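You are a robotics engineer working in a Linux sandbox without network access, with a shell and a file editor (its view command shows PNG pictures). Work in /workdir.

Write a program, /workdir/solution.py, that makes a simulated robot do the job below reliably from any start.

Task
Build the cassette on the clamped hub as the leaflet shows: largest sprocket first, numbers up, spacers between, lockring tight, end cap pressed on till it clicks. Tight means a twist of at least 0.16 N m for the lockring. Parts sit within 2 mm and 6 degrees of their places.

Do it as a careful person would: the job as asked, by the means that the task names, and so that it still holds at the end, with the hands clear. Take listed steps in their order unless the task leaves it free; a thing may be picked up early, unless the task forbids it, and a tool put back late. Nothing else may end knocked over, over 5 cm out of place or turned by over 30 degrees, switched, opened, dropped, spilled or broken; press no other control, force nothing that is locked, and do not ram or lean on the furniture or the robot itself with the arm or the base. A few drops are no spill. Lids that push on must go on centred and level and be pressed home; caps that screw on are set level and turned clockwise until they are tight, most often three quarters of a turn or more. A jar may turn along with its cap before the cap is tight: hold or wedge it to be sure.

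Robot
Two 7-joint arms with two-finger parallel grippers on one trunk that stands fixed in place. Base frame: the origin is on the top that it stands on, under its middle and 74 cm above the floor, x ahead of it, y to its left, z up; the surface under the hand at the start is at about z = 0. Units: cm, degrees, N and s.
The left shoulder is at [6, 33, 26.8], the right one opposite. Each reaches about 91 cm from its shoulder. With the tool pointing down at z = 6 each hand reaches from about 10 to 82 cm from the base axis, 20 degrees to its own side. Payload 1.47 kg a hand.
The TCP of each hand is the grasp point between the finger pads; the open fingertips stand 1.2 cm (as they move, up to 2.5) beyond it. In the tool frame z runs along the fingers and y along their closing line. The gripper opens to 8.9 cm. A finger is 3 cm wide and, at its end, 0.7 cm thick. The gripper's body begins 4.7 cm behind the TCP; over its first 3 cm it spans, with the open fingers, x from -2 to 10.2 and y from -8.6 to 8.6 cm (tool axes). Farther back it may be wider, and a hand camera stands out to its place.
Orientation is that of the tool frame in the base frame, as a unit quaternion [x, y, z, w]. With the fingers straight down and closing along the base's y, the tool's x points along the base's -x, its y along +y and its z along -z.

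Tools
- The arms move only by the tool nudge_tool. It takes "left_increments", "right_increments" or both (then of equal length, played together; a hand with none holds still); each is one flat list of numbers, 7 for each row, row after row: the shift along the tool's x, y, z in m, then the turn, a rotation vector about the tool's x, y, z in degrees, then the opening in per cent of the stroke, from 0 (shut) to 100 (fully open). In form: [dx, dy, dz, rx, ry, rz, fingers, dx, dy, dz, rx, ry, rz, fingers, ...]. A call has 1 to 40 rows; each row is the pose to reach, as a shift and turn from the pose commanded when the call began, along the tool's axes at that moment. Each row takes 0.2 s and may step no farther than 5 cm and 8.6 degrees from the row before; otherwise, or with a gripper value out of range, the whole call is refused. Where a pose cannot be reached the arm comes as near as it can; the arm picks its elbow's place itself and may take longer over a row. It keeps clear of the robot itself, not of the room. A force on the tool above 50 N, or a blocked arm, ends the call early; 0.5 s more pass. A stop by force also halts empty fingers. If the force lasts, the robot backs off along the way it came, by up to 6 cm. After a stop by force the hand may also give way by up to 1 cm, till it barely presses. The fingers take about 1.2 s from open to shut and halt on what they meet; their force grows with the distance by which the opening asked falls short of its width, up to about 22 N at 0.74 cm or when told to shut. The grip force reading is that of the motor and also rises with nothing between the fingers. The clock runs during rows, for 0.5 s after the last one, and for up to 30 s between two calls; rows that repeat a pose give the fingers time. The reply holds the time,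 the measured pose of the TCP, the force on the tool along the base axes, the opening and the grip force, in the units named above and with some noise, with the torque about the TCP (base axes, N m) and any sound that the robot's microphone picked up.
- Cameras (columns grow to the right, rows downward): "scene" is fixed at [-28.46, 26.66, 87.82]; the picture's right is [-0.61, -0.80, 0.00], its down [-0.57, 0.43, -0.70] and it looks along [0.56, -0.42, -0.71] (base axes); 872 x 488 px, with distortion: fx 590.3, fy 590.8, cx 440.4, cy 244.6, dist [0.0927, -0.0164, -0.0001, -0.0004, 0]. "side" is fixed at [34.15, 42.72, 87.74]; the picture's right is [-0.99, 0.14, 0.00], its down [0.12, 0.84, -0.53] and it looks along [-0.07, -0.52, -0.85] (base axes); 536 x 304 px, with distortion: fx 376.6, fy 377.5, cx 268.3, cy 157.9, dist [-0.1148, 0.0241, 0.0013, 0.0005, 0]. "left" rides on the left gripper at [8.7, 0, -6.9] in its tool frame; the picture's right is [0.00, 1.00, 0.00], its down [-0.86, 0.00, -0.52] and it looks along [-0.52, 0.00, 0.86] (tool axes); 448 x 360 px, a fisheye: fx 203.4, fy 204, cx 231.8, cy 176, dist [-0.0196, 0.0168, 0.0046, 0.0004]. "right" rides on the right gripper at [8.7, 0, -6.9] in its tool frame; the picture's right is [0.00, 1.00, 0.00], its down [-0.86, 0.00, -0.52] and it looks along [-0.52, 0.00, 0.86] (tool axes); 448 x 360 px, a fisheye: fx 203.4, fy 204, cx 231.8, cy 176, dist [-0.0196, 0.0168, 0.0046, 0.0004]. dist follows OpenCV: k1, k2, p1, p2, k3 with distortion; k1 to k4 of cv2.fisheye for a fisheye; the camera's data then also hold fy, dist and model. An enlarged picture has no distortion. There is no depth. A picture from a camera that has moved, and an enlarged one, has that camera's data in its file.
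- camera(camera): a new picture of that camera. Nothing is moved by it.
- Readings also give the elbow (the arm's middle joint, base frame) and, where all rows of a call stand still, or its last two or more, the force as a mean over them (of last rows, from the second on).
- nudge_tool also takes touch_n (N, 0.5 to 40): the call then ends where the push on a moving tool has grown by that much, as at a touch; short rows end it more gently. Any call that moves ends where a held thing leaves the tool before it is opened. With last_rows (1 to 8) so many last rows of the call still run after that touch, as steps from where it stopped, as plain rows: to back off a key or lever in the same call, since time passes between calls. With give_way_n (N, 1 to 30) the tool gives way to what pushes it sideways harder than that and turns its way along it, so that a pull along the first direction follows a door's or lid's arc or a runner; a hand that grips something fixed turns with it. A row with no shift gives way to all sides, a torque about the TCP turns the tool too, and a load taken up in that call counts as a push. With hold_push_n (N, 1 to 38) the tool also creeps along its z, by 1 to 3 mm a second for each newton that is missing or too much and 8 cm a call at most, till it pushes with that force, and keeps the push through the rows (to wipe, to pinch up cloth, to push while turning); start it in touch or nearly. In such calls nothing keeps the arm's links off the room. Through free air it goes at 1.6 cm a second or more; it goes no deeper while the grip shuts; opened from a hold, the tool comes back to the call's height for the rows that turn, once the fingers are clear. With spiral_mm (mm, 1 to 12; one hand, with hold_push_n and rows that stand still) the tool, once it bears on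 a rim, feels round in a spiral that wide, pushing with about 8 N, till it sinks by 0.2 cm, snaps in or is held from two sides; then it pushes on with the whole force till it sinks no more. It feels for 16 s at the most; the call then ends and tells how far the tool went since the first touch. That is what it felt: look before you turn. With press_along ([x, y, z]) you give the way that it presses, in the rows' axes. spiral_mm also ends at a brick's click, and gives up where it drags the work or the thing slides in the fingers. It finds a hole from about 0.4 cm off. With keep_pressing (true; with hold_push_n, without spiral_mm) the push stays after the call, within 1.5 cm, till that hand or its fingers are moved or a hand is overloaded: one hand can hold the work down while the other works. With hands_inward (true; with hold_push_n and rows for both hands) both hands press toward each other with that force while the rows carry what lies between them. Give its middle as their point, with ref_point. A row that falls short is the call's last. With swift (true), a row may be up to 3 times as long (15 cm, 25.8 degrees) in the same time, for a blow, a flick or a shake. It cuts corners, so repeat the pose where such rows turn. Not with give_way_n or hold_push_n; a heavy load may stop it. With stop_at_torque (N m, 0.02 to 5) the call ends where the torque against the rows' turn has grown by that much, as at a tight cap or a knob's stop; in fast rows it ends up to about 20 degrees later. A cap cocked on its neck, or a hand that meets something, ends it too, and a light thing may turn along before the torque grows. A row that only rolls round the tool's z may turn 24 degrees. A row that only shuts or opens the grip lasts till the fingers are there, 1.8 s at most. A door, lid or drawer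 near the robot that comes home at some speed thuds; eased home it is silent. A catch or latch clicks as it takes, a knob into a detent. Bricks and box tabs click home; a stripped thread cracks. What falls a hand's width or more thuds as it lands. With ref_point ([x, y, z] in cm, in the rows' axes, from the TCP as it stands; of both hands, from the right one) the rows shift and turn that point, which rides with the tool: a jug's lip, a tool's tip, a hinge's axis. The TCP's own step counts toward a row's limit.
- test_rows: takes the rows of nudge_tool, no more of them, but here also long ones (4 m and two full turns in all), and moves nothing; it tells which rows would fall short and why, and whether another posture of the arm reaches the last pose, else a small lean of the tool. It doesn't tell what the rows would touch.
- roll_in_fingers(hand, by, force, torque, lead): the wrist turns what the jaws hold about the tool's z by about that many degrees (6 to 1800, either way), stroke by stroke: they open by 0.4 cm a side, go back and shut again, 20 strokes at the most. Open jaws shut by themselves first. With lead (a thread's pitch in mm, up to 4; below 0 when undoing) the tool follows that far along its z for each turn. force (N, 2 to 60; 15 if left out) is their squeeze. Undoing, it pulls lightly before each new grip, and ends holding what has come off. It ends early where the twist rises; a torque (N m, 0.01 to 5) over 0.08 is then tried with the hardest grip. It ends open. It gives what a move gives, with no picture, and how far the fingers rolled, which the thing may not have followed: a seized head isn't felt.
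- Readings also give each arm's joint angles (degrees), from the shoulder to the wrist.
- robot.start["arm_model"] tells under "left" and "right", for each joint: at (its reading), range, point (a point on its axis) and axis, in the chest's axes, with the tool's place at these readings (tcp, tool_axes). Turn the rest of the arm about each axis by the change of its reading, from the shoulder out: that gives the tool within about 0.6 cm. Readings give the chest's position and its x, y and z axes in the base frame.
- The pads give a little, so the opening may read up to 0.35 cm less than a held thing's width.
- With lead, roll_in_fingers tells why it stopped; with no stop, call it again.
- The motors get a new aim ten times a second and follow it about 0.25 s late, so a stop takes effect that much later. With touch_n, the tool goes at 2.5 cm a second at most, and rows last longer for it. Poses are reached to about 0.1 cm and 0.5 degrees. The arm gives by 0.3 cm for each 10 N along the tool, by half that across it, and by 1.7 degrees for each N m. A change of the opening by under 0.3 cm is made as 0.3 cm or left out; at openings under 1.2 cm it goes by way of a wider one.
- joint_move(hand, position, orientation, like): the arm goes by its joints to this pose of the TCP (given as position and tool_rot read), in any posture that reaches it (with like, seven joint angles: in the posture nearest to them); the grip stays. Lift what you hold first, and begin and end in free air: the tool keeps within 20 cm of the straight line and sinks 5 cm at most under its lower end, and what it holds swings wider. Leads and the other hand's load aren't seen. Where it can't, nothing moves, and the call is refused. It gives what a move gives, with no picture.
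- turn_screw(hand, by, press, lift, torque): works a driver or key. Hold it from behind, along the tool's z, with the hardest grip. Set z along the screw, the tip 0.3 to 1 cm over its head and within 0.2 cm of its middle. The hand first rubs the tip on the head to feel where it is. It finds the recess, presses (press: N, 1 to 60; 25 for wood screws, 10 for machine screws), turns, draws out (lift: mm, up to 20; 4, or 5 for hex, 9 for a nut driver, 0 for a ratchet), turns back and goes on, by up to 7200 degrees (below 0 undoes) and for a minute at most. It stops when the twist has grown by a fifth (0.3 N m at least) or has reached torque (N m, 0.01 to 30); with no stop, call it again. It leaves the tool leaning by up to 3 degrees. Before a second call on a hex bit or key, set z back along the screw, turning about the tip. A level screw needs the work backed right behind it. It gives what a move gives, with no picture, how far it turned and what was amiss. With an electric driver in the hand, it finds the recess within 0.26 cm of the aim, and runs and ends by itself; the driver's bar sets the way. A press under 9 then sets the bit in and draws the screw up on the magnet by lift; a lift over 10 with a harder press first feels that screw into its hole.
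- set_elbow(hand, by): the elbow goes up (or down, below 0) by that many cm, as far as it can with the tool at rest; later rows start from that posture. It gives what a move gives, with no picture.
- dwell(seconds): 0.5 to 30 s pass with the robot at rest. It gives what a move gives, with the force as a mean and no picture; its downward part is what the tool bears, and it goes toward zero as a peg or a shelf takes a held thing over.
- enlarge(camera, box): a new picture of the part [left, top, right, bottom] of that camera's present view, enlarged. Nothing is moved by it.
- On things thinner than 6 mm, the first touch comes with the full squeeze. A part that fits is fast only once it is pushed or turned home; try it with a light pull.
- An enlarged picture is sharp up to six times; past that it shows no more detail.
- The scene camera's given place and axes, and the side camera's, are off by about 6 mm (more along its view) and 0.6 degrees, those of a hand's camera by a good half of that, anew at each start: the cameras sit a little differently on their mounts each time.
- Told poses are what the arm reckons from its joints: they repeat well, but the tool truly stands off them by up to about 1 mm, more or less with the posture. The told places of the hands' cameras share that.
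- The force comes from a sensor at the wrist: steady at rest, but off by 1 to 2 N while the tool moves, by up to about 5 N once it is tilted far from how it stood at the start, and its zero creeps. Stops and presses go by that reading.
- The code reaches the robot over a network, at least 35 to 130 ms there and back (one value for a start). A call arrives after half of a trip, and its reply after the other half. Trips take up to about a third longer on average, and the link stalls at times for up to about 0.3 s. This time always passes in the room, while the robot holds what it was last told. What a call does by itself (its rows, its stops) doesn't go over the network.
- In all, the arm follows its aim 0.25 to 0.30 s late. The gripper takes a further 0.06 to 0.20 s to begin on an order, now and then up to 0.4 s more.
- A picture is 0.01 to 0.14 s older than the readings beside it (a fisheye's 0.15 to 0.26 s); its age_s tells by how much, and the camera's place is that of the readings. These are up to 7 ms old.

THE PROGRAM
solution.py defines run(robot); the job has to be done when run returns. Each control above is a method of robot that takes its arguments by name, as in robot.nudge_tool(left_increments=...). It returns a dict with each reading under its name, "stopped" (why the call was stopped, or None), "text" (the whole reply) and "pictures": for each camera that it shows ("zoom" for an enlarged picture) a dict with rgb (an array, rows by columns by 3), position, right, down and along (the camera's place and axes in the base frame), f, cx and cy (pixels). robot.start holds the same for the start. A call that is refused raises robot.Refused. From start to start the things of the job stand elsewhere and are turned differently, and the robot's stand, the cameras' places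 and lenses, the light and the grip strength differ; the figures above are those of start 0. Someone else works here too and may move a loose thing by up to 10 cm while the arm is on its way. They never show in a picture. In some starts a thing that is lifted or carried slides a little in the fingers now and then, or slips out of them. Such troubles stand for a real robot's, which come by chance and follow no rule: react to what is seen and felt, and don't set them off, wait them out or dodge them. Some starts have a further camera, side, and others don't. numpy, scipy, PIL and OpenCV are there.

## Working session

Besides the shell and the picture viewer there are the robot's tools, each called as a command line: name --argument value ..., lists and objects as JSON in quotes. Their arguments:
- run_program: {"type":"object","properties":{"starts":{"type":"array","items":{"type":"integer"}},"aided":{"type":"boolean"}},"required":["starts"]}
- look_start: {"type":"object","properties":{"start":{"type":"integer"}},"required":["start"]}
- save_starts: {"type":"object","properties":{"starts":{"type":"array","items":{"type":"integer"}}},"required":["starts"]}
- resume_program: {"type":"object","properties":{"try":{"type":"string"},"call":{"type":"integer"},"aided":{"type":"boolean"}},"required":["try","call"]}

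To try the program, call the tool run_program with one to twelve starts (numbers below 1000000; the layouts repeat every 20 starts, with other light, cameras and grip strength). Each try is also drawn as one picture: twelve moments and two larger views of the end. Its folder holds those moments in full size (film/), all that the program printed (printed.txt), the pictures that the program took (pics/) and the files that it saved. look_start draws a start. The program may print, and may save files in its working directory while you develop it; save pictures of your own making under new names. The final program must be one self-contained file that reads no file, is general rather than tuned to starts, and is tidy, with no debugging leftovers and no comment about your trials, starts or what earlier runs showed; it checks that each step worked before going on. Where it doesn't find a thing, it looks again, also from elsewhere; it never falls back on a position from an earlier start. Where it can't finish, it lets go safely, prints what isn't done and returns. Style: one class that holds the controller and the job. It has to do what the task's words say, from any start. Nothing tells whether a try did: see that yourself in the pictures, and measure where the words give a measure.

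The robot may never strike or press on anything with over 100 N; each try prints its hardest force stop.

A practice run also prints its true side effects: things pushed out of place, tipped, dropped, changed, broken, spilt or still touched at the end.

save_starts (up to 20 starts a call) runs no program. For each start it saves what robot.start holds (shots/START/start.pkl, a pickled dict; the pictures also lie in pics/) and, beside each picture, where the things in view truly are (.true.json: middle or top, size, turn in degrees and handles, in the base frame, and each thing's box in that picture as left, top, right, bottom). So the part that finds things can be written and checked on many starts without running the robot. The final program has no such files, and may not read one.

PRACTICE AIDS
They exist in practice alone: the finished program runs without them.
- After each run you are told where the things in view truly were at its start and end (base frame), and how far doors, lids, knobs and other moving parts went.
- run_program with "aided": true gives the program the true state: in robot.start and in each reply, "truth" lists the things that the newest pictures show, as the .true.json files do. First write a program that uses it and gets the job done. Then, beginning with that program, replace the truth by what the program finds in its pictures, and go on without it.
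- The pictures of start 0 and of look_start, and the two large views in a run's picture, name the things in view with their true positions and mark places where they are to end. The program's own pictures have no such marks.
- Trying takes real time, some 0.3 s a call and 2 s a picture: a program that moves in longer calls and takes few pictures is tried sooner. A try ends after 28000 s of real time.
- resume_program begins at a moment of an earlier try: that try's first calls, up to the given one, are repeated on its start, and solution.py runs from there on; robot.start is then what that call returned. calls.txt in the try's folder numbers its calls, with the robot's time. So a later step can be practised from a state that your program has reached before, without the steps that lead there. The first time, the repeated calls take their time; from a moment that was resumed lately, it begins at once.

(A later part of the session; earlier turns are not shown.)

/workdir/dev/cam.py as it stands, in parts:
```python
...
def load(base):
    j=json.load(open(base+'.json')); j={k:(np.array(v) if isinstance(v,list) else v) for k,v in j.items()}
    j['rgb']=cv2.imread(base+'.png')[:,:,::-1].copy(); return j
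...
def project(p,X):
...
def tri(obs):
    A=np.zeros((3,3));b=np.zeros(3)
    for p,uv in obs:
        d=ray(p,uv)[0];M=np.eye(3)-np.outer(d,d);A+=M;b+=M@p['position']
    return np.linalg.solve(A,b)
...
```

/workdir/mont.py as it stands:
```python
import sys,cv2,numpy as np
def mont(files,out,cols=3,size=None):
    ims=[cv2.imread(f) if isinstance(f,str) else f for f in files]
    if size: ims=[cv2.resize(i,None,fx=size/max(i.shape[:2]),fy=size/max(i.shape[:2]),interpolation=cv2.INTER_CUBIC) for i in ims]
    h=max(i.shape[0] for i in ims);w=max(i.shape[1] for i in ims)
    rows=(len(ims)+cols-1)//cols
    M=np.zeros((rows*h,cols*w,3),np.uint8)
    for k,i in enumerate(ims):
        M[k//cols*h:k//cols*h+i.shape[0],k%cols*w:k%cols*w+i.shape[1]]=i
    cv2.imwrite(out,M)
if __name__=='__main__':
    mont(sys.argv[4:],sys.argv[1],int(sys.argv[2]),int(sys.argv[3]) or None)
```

run_program --starts '[0]'

```text
start 0: the program ran to its end; ended at 24 s after 20 calls; force stops 0; side effects: none; picture: runs/003_start0/film.png
truly, at the start (base frame, cm): spoke guard middle [35.2, -34.0, 7.7], turned -90.0 degrees; shiny thirty-two-tooth sprocket middle [37.6, 15.8, 7.3], turned -90.0 degrees; sprocket spacer middle [12.4, 4.3, 2.7], turned -90.0 degrees; shiny twenty-eight-tooth sprocket middle [30.3, -34.0, 6.5], turned -90.0 degrees; sprocket spacer middle [11.9, -20.6, 2.7], turned -93.0 degrees; shiny twenty-five-tooth sprocket middle [27.9, 15.8, 5.9], turned -90.0 degrees; sprocket spacer middle [18.8, 4.2, 2.7], turned -90.0 degrees; shiny twenty-two-tooth sprocket middle [32.7, 15.8, 5.3], turned -90.0 degrees; sprocket spacer middle [18.3, -20.9, 2.7], turned -93.0 degrees; shiny twenty-tooth sprocket middle [20.6, -34.0, 4.9], turned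 -90.0 degrees; sprocket spacer middle [25.2, 4.2, 2.7], turned -90.0 degrees; shiny eighteen-tooth sprocket middle [23.1, 15.7, 4.5], turned -90.0 degrees; sprocket spacer middle [24.7, -21.2, 2.7], turned -93.0 degrees; shiny sixteen-tooth sprocket middle [25.4, -34.0, 4.1], turned -90.0 degrees; sprocket spacer middle [31.6, 4.2, 2.7], turned -90.0 degrees; shiny fourteen-tooth sprocket middle [18.2, 15.7, 3.7], turned -90.0 degrees
truly, at the end (base frame, cm): spoke guard middle [35.2, -34.0, 7.7], turned -90.0 degrees; shiny thirty-two-tooth sprocket middle [37.6, 15.8, 7.3], turned -90.0 degrees; sprocket spacer middle [12.4, 4.3, 2.7], turned -90.0 degrees; shiny twenty-eight-tooth sprocket middle [30.3, -34.0, 6.5], turned -90.0 degrees; sprocket spacer middle [11.9, -20.6, 2.7], turned -93.0 degrees; shiny twenty-five-tooth sprocket middle [27.9, 15.8, 5.9], turned -90.0 degrees; sprocket spacer middle [18.8, 4.2, 2.7], turned -90.0 degrees; shiny twenty-two-tooth sprocket middle [32.7, 15.8, 5.3], turned -90.0 degrees; sprocket spacer middle [18.3, -20.9, 2.7], turned -93.0 degrees; shiny twenty-tooth sprocket middle [20.6, -34.0, 4.9], turned -90.0 degrees; sprocket spacer middle [25.2, 4.2, 2.7], turned -90.0 degrees; shiny eighteen-tooth sprocket middle [23.1, 15.7, 4.5], turned -90.0 degrees; sprocket spacer middle [24.7, -21.2, 2.7], turned -93.0 degrees; shiny sixteen-tooth sprocket middle [25.4, -34.0, 4.1], turned -90.0 degrees; sprocket spacer middle [31.6, 4.2, 2.7], turned -90.0 degrees; shiny fourteen-tooth sprocket middle [18.2, 15.7, 3.7], turned -90.0 degrees
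move left [30.02 -9.1  20.09] err [ 0.04 -0.01 -0.  ] 0.18 None F [-0.8, -0.2, -1.8] J [44.8, 19.9, 4.9, 96.9, 21.7, 85.0, -136.5] t 2.0 []
t: 2.0
left_position: [30.06, -9.11, 20.09]
left_tool_rot: [0.001, 0.963, 0.0, -0.27]
left_ft_force: [-0.8, -0.2, -1.8]
left_moment: [0.03, 0.07, -0.01]
left_gripper_width: 8.89
left_gripper_force: 0.1
left_joint angles: [44.8, 19.9, 4.9, 96.9, 21.7, 85.0, -136.5]
left_elbow: [16.18, 22.2, 52.6]
right_position: [33.83, -46.78, 37.93]
right_tool_rot: [-0.001, 1.0, 0.0, -0.001]
right_ft_force: [0.1, 0.2, -0.1]
right_moment: [-0.02, 0.02, 0.0]
right_gripper_width: 8.89
right_gripper_force: 0.0
right_joint angles: [-55.5, -33.9, 19.5, 120.4, 10.7, 91.9, 141.2]
right_elbow: [0.5, -21.89, 53.91]
left joints allow a turn about the tool's z of: [40.0, -320.0]
chest position: [-0.01, -0.0, 26.8]
chest axes: [[1.0, 0.0, 0.0], [0.0, 1.0, 0.0], [0.0, 0.0, 1.0]]
move left [24.62 -9.1  20.71] err [-0.08 -0.04  0.  ] 0.52 None F [-0.1, -0.3, 0.6] J [57.2, -2.6, 11.8, 124.3, -7.4, 55.5, -106.8] t 4.1 []
move left [30.02 -9.1  24.09] err [ 0.12  0.06 -0.02] 0.61 None F [-0.6, 0.0, -2.1] J [44.4, 18.7, 5.1, 92.3, 21.5, 90.8, -134.2] t 6.2 []
move left [26.15 -7.57 24.71] err [-0.06 -0.03 -0.06] 0.27 None F [-0.2, -0.2, -0.2] J [-30.4, 41.9, 108.8, 122.1, -41.1, 70.6, -175.5] t 10.0 []
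move left [26.15 -7.57 20.71] err [-0.04  0.08  0.  ] 0.14 None F [0.0, -0.2, -0.6] J [-26.4, 49.1, 104.6, 125.3, -49.9, 70.3, -170.1] t 11.2 []
move left [26.15 -7.57 25.71] err [ 0.   -0.08  0.05] 0.18 None F [-0.2, 0.0, -0.3] J [-26.9, 48.0, 109.9, 119.8, -45.8, 76.6, -171.8] t 12.5 []
move left [22.67  4.2  23.29] err [ 0.03  0.02 -0.02] 0.18 None F [-0.5, -0.2, -2.4] J [-50.9, 42.1, 109.2, 128.0, -10.4, 82.1, -108.4] t 15.9 []
move left [22.67  4.2  12.29] err [-0.   -0.03  0.01] 0.21 None F [-0.6, -0.1, -2.5] J [-42.0, 40.8, 92.0, 136.7, -16.1, 66.0, -113.1] t 17.5 []
move left [18.67 15.7  21.68] err [-0.03  0.03 -0.02] 0.53 None F [0.0, -0.4, -1.5] J [-82.9, 62.2, 137.3, 153.1, -21.9, 85.9, -102.1] t 19.4 []
move left [18.67 15.7  16.68] err [-0.06  0.   -0.01] 0.56 None F [-0.2, -0.4, -1.4] J [-83.9, 59.7, 131.1, 158.9, -26.3, 78.3, -104.3] t 20.7 []
move right [ 19.67 -34.    22.89] err [-0.03  0.01 -0.04] 0.21 None F [1.0, 0.1, -0.2] J [-45.6, -49.9, 34.9, 149.9, 12.1, 103.8, 151.5] t 23.1 []
move right [ 19.67 -34.    17.89] err [ 0.04 -0.01  0.06] 0.14 None F [1.2, 0.3, 0.4] J [-45.2, -48.0, 39.0, 156.3, 15.5, 95.1, 153.0] t 24.3 []
```

```bash
cd /workdir; python3 mont.py v/a.png 4 600 $(ls runs/003_start0/pics/*zoom.png); ls runs/003_start0/pics/*.png
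```

```text
runs/003_start0/pics/000_left.png
runs/003_start0/pics/000_right.png
runs/003_start0/pics/000_scene.png
runs/003_start0/pics/000_side.png
runs/003_start0/pics/002_zoom.png
runs/003_start0/pics/004_zoom.png
runs/003_start0/pics/009_zoom.png
runs/003_start0/pics/015_zoom.png
runs/003_start0/pics/018_zoom.png
runs/003_start0/pics/019_zoom.png
runs/003_start0/pics/023_zoom.png
runs/003_start0/pics/024_zoom.png
```

View /workdir/v/a.png

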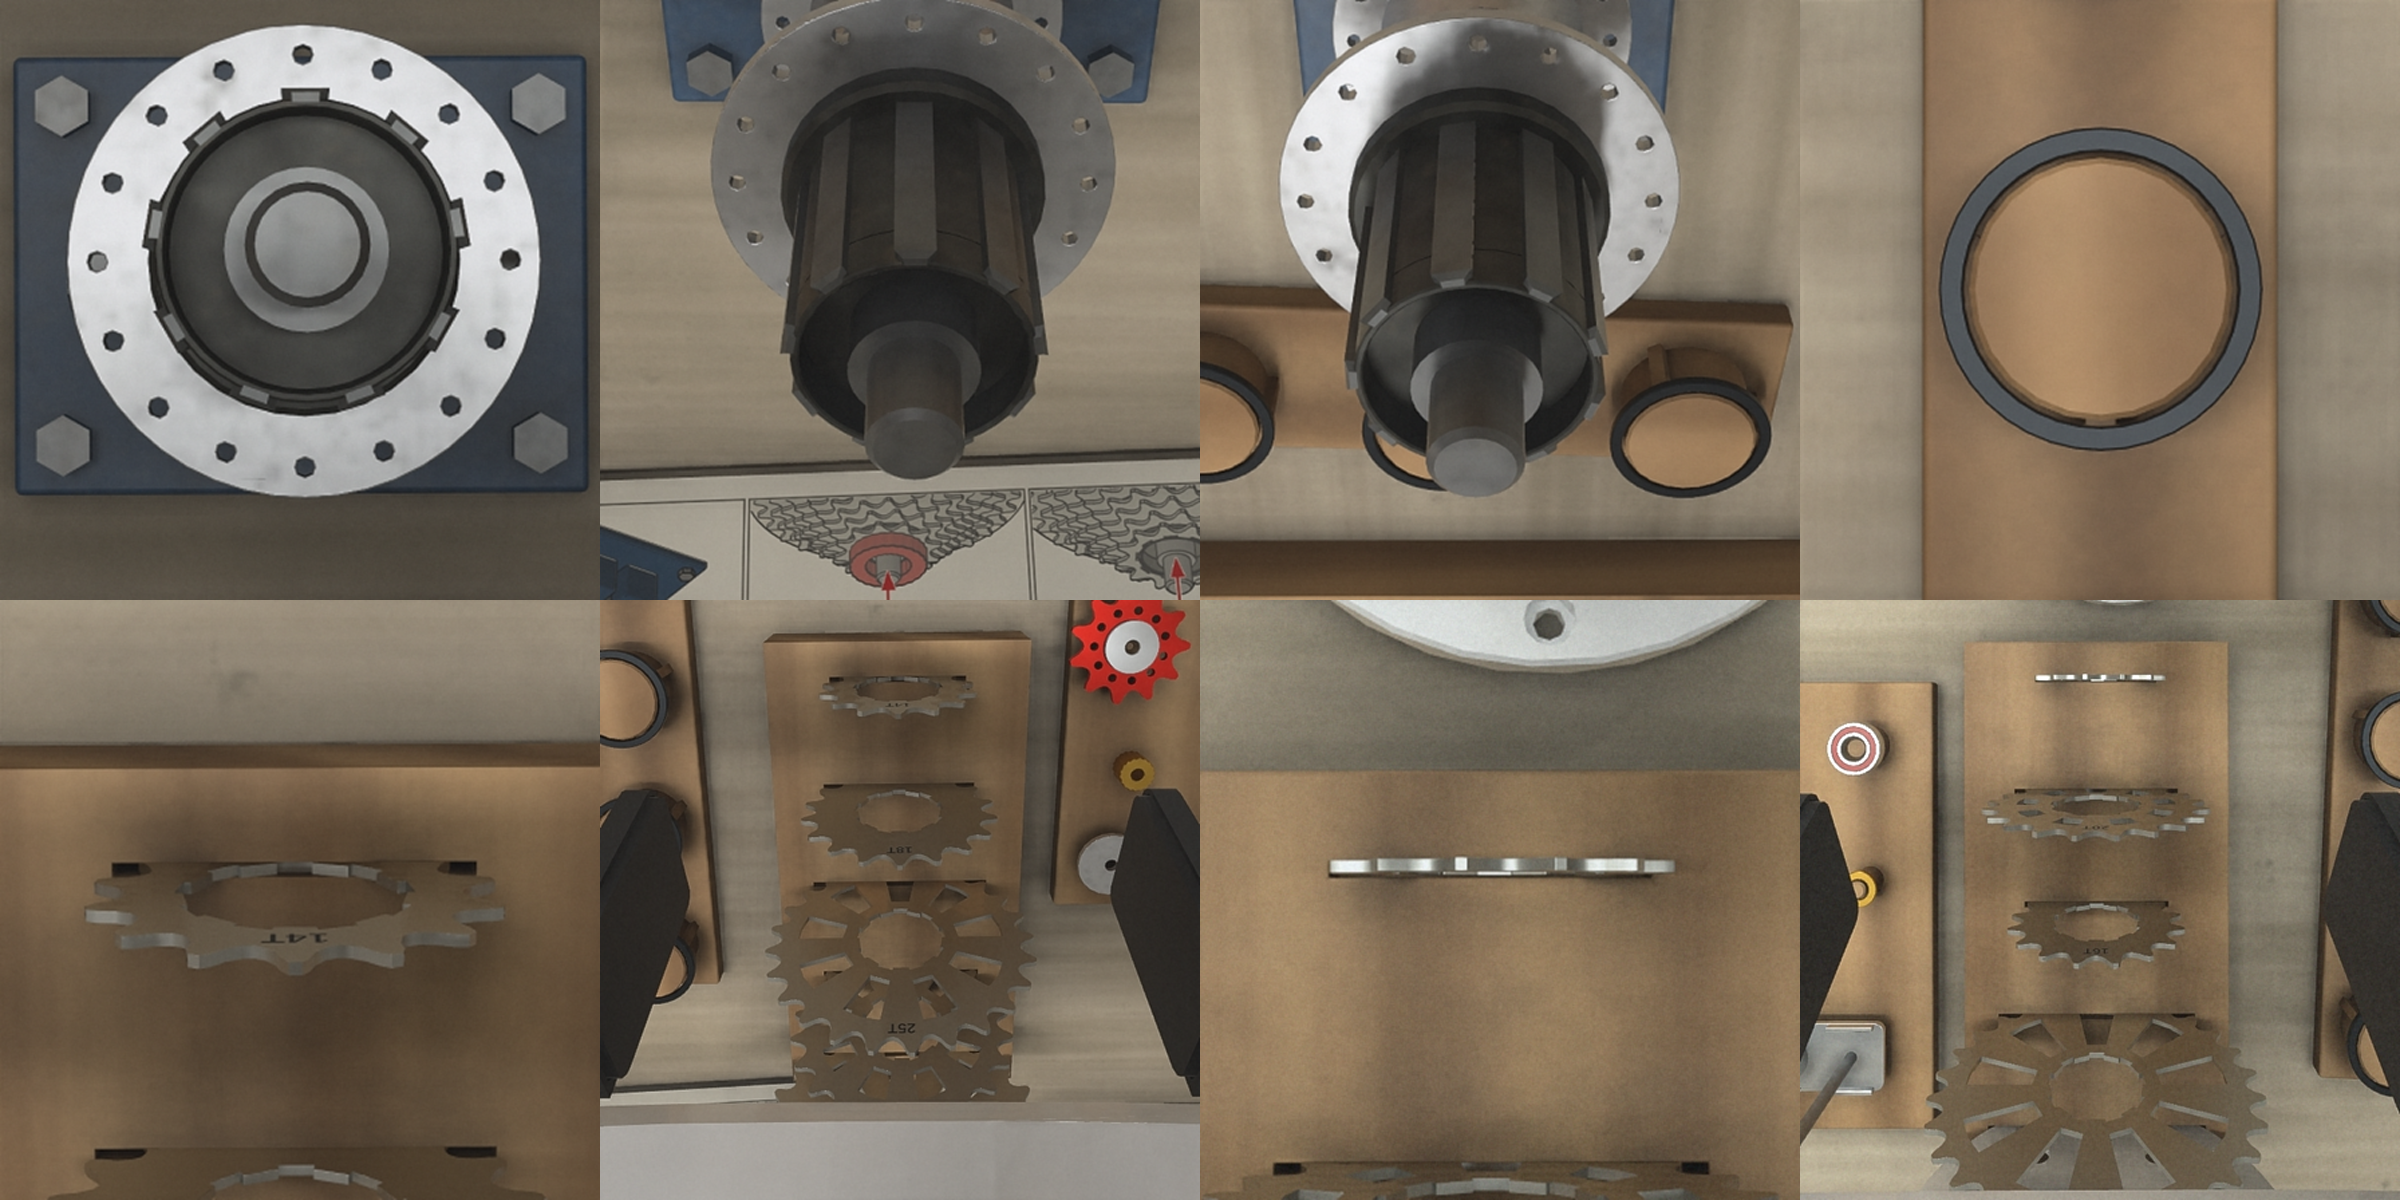

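View /workdir/runs/003_start0/film.png

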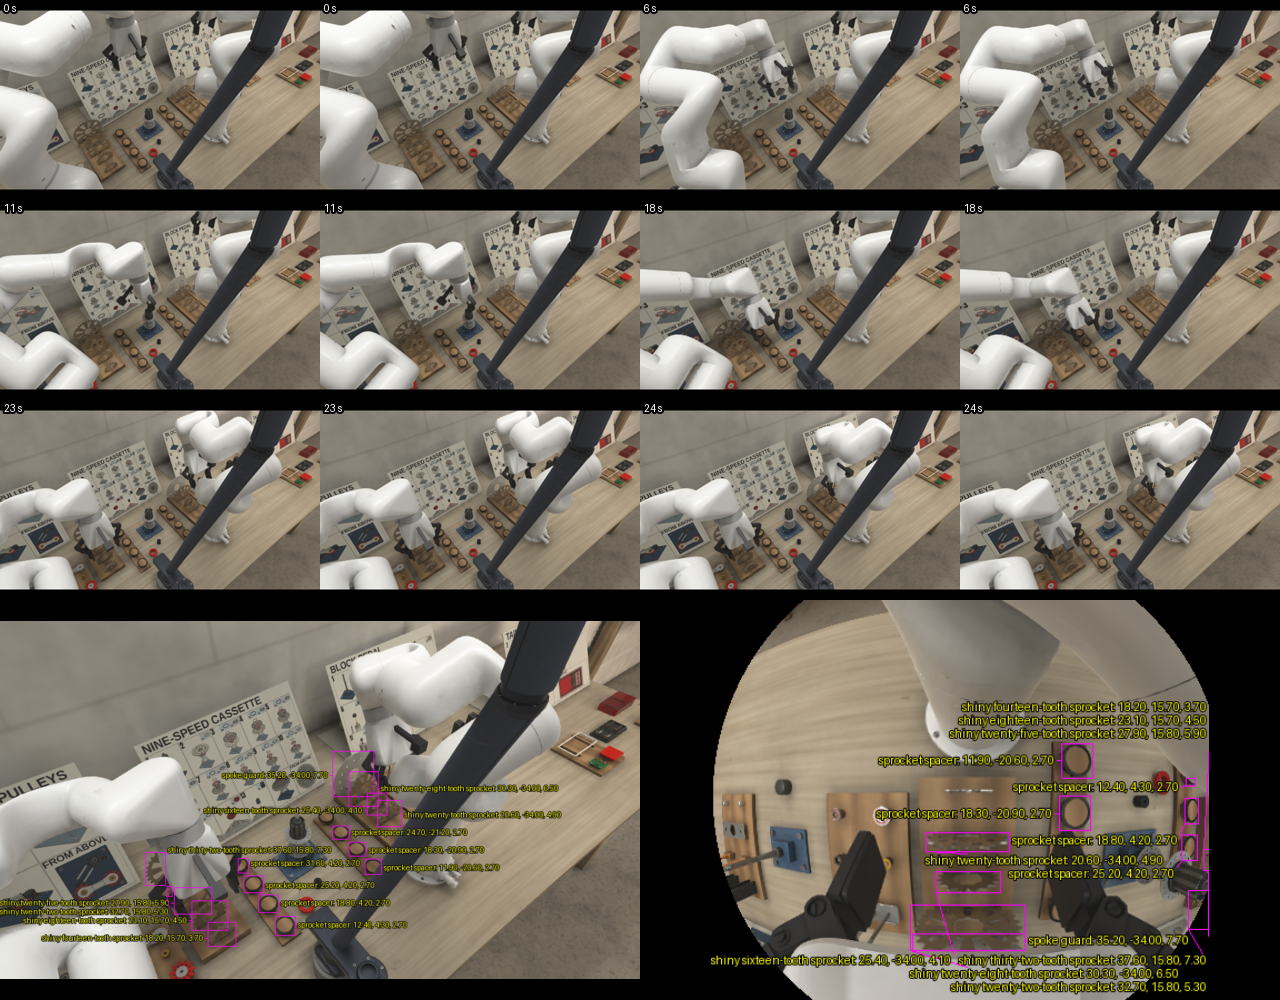

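```bash
cd /workdir/dev; cat > a1.py <<'E'
from cam import *
import sys; sys.path.insert(0,'..')
from mont import mont
d='../runs/003_start0/pics/'
A=load(d+'002_zoom');B=load(d+'004_zoom');C=load(d+'009_zoom')
s=448/600
print(A['f'],B['f'],A['position'])
print('axle top',tri([(A,(307*s,245*s)),(B,(315*s,447*s)),(C,(275*s,465*s))]))
print('flange',tri([(A,(304*s,261*s)),(B,(314*s,160*s)),(C,(279*s,183*s))]))
print('body top',tri([(A,(306*s,250*s)),(B,(315*s,360*s)),(C,(276*s,378*s))]))
big=lambda im:cv2.resize(im[:,:,::-1],None,fx=2.5,fy=2.5,interpolation=cv2.INTER_CUBIC)
g=lambda im:(255*(im/255.)**0.6).astype(np.uint8)
mont([g(big(A['rgb'])),g(big(B['rgb']))],'../v/a.png',2)
E
python3 a1.py
```

```text
1201.8 977.0 [26.37 -9.06 30.52]
axle top [25.88311476 -8.94796643 15.71193055]
flange [25.85633087 -8.95442572  9.64500026]
body top [25.87736441 -8.94487204 14.19060792]
```

View /workdir/v/a.png

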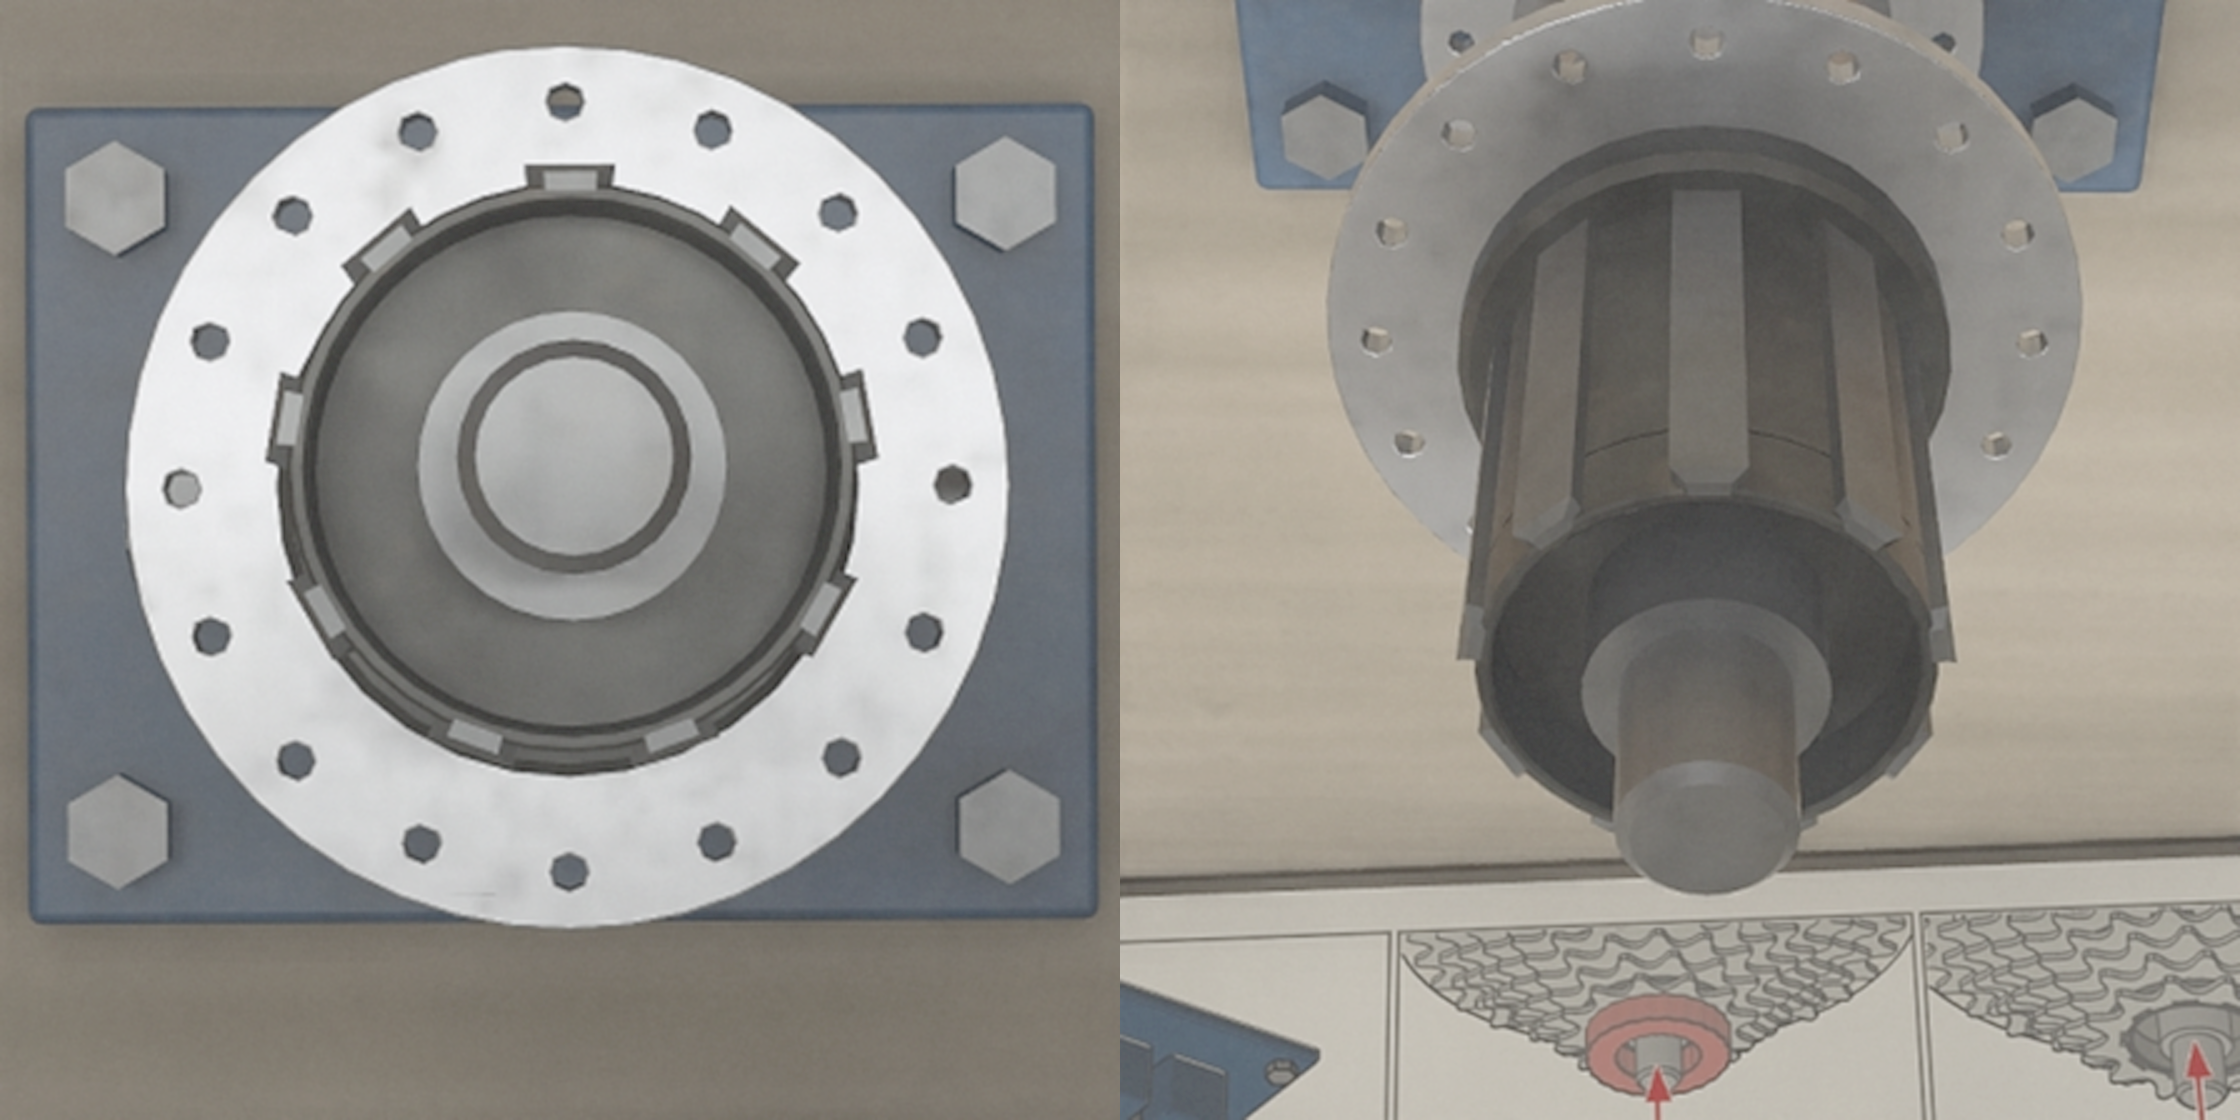

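```bash
cd /workdir/dev; cat > kin0.py <<'E'
import numpy as np
from scipy.spatial.transform import Rotation as Rot
def rodr(a,t):
    K=np.array([[0,-a[2],a[1]],[a[2],0,-a[0]],[-a[1],a[0],0]]); return np.eye(3)+np.sin(t)*K+(1-np.cos(t))*K@K
class Arm:
    def __init__(s,start,h):
        m=start['arm_model'][h]; s.at=np.array(m['at']); s.rng=np.array(m['range'])
        c=np.array(start['chest position']); s.pt=np.array(m['point'])+c; s.ax=np.array(m['axis']); s.ax/=np.linalg.norm(s.ax,axis=1)[:,None]
        s.tcp=np.array(m['tcp'])+c; s.R=np.array(m['tool_axes']).T
    def chain(s,q):
        R=np.eye(3);t=np.zeros(3);out=[]
        for a,p,d in zip(s.ax,s.pt,np.radians(np.asarray(q)-s.at)):
            Q=rodr(a,d); t=t+R@(p-Q@p); R=R@Q; out.append((R,t))
        return out
    def fk(s,q):
        R,t=s.chain(q)[-1]; return R@s.tcp+t,R@s.R
E
cat > a2.py <<'E'
from cam import *
from kin0 import *
np.set_printoptions(precision=2,suppress=True)
for s in (0,1):
  st=pickle.load(open(f'../shots/{s}/start.pkl','rb'))
  for h in ('left','right'):
    a=Arm(st,h); ch=a.chain(np.zeros(7))
    print(h); 
    for (R,t),p,x in zip(ch,a.pt,a.ax): print(R@p+t,R@x)
    print(*a.fk(np.zeros(7)))
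st=pickle.load(open(f'../shots/0/start.pkl','rb'));a=Arm(st,'left')
print(a.fk([-83.9, 59.7, 131.1, 158.9, -26.3, 78.3, -104.3]))
E
python3 a2.py; cd ..; python3 mont.py v/a.png 3 0 $(for s in 10 11 12 13 14 15 16 17 18; do echo shots/$s/pics/000_scene.png; done)
```

```text
left
[ 5.99 33.   26.8 ] [ 0.  0. -1.]
[ 5.99 33.   26.8 ] [-0.  1.  0.]
[ 5.99 33.   56.1 ] [-0. -0. -1.]
[11.24 33.   56.1 ] [0. 1. 0.]
[ 3.49 33.   90.35] [-0.  0. -1.]
[ 3.49 33.   90.35] [0. 1. 0.]
[ -4.11  33.   100.05] [ 0.  0. -1.]
[ -4.11  33.   115.03] [[-1. -0. -0.]
 [ 0. -1. -0.]
 [-0. -0.  1.]]
right
[  5.99 -33.    26.8 ] [0. 0. 1.]
[  5.99 -33.    26.8 ] [0. 1. 0.]
[  5.99 -33.    56.11] [-0. -0.  1.]
[ 11.24 -33.    56.1 ] [0. 1. 0.]
[  3.49 -33.01  90.36] [-0. -0.  1.]
[  3.49 -33.01  90.36] [-0.  1.  0.]
[ -4.1  -33.01 100.06] [ 0. -0.  1.]
[ -4.09 -33.02 115.04] [[-1.  0.  0.]
 [-0. -1. -0.]
 [ 0. -0.  1.]]
left
[ 5.99 33.   26.8 ] [ 0.  0. -1.]
[ 5.99 33.   26.8 ] [-0.  1.  0.]
[ 5.99 33.   56.1 ] [ 0. -0. -1.]
[11.24 33.   56.1 ] [-0.  1. -0.]
[ 3.48 33.01 90.35] [-0. -0. -1.]
[ 3.48 33.01 90.35] [-0.  1. -0.]
[ -4.12  33.   100.05] [ 0.  0. -1.]
[ -4.12  33.   115.03] [[-1.  0. -0.]
 [-0. -1. -0.]
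 [-0. -0.  1.]]
right
[  5.99 -33.    26.8 ] [0. 0. 1.]
[  5.99 -33.    26.8 ] [0. 1. 0.]
[  6.  -33.   56.1] [0. 0. 1.]
[ 11.24 -33.01  56.1 ] [-0.  1.  0.]
[  3.49 -33.01  90.35] [-0. -0.  1.]
[  3.49 -33.01  90.35] [-0.  1. -0.]
[ -4.11 -33.01 100.04] [-0. -0.  1.]
[ -4.11 -33.   115.02] [[-1.  0. -0.]
 [-0. -1. -0.]
 [-0. -0.  1.]]
(array([18.63, 15.72, 16.69]), array([[-0.96,  0.  , -0.28],
       [ 0.  ,  1.  ,  0.01],
       [ 0.28,  0.  , -0.96]]))
```

View /workdir/v/a.png

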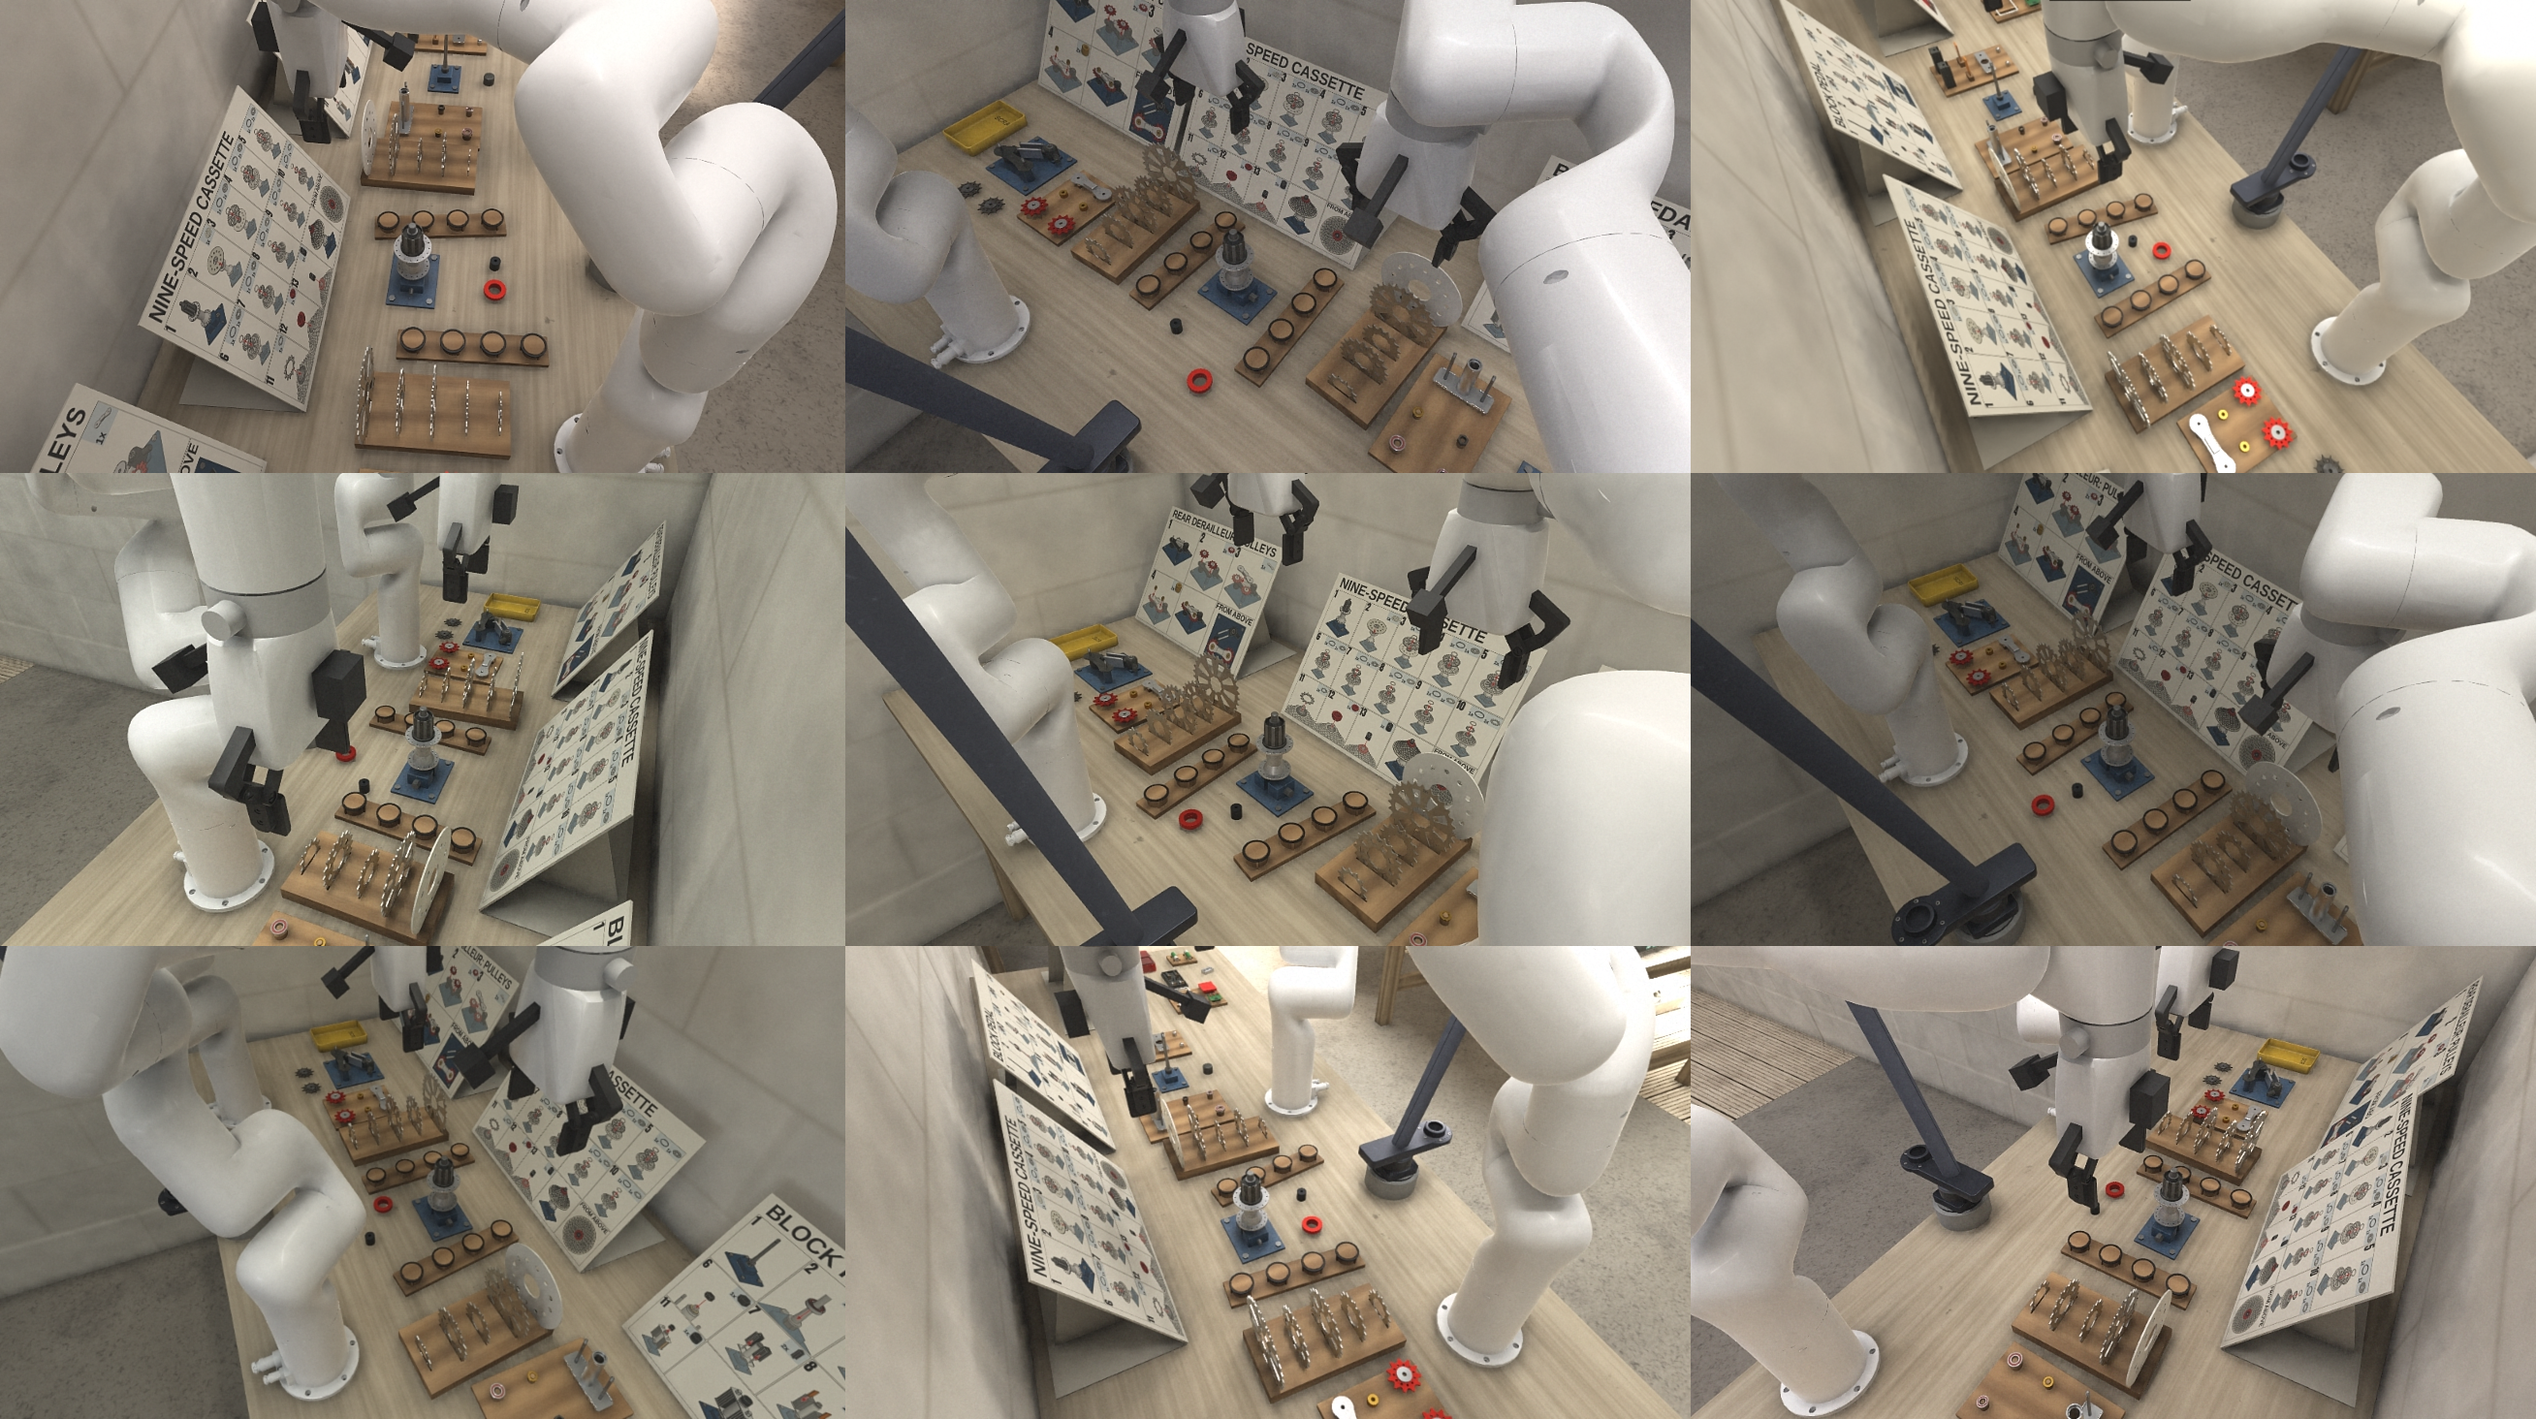

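```bash
cd /workdir/dev; cat > a3.py <<'E'
from cam import *
from kin0 import *
import sys; sys.path.insert(0,'..')
from mont import mont
# link index (0 = base), x,y,z at zero posture relative to base axis, radius
S=[(0,0,0,2,6.3),(0,0,0,9,5.2),(0,0,0,15,5.2),(1,0,0,21,5.5),(1,0,0,26.8,5.5),
(2,0,7,26.8,5.5),(2,0,7.5,33,5),(2,0,5,39,5),(2,0,0,44,5),(3,0,0,49,4.8),(3,5.25,0,56.1,4.8),
(4,5.25,-7,56.1,4.8),(4,1,-7,61,4.5),(4,-2.5,-4,66,4.5),(4,-2.5,0,71,4.3),(5,-2.5,0,77,4.2),(5,-2.5,4,83,4.2),(5,-2.5,6,90.35,4.2),
(6,-2.5,0,90.35,4.2),(6,-10.1,0,90.35,4.2),(6,-10.1,0,96,4.2)]
T=[(0,0,-14,4.2),(0,0,-10,4),(0,3,-7.5,3.2),(0,-3,-7.5,3.2),(8.7,0,-6.9,2),(5,0,-9.5,1.5),(-4,0,-9.5,2.5),(0,6.5,-4.5,2),(0,-6.5,-4.5,2),(0,4.9,0,1.6),(0,-4.9,0,1.6)]
ims=[]
for s in map(int,sys.argv[1:]):
  st=pickle.load(open(f'../shots/{s}/start.pkl','rb'));P=st['pictures']['scene'];im=P['rgb'][:,:,::-1].copy()
  for h in ('left','right'):
    a=Arm(st,h); z=a.chain(np.zeros(7)); b=a.pt[0]*[1,1,0]
    pts=[]
    for l,x,y,zz,r in S:
        X=b+[x,y,zz]
        if l: R,t=z[l-1]; X=R.T@(X-t)
        pts.append((X,r,l))
    for x,y,zz,r in T: pts.append((a.tcp+a.R@[x,y,zz],r,7))
    for X,r,l in pts:
        d=(X-P['position'])@P['along']
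        if d<10: continue
        u=project(P,X)[0]
        if abs(u).max()<3000: cv2.circle(im,tuple(int(v) for v in u),int(r*P['f']/d),[(0,0,255),(0,200,0),(255,0,0),(0,200,200)][l%4],1,cv2.LINE_AA)
  ims.append(im)
mont(ims,'../v/a.png',2)
E
python3 a3.py 1 3 5 13
```

```text
(no output)
```

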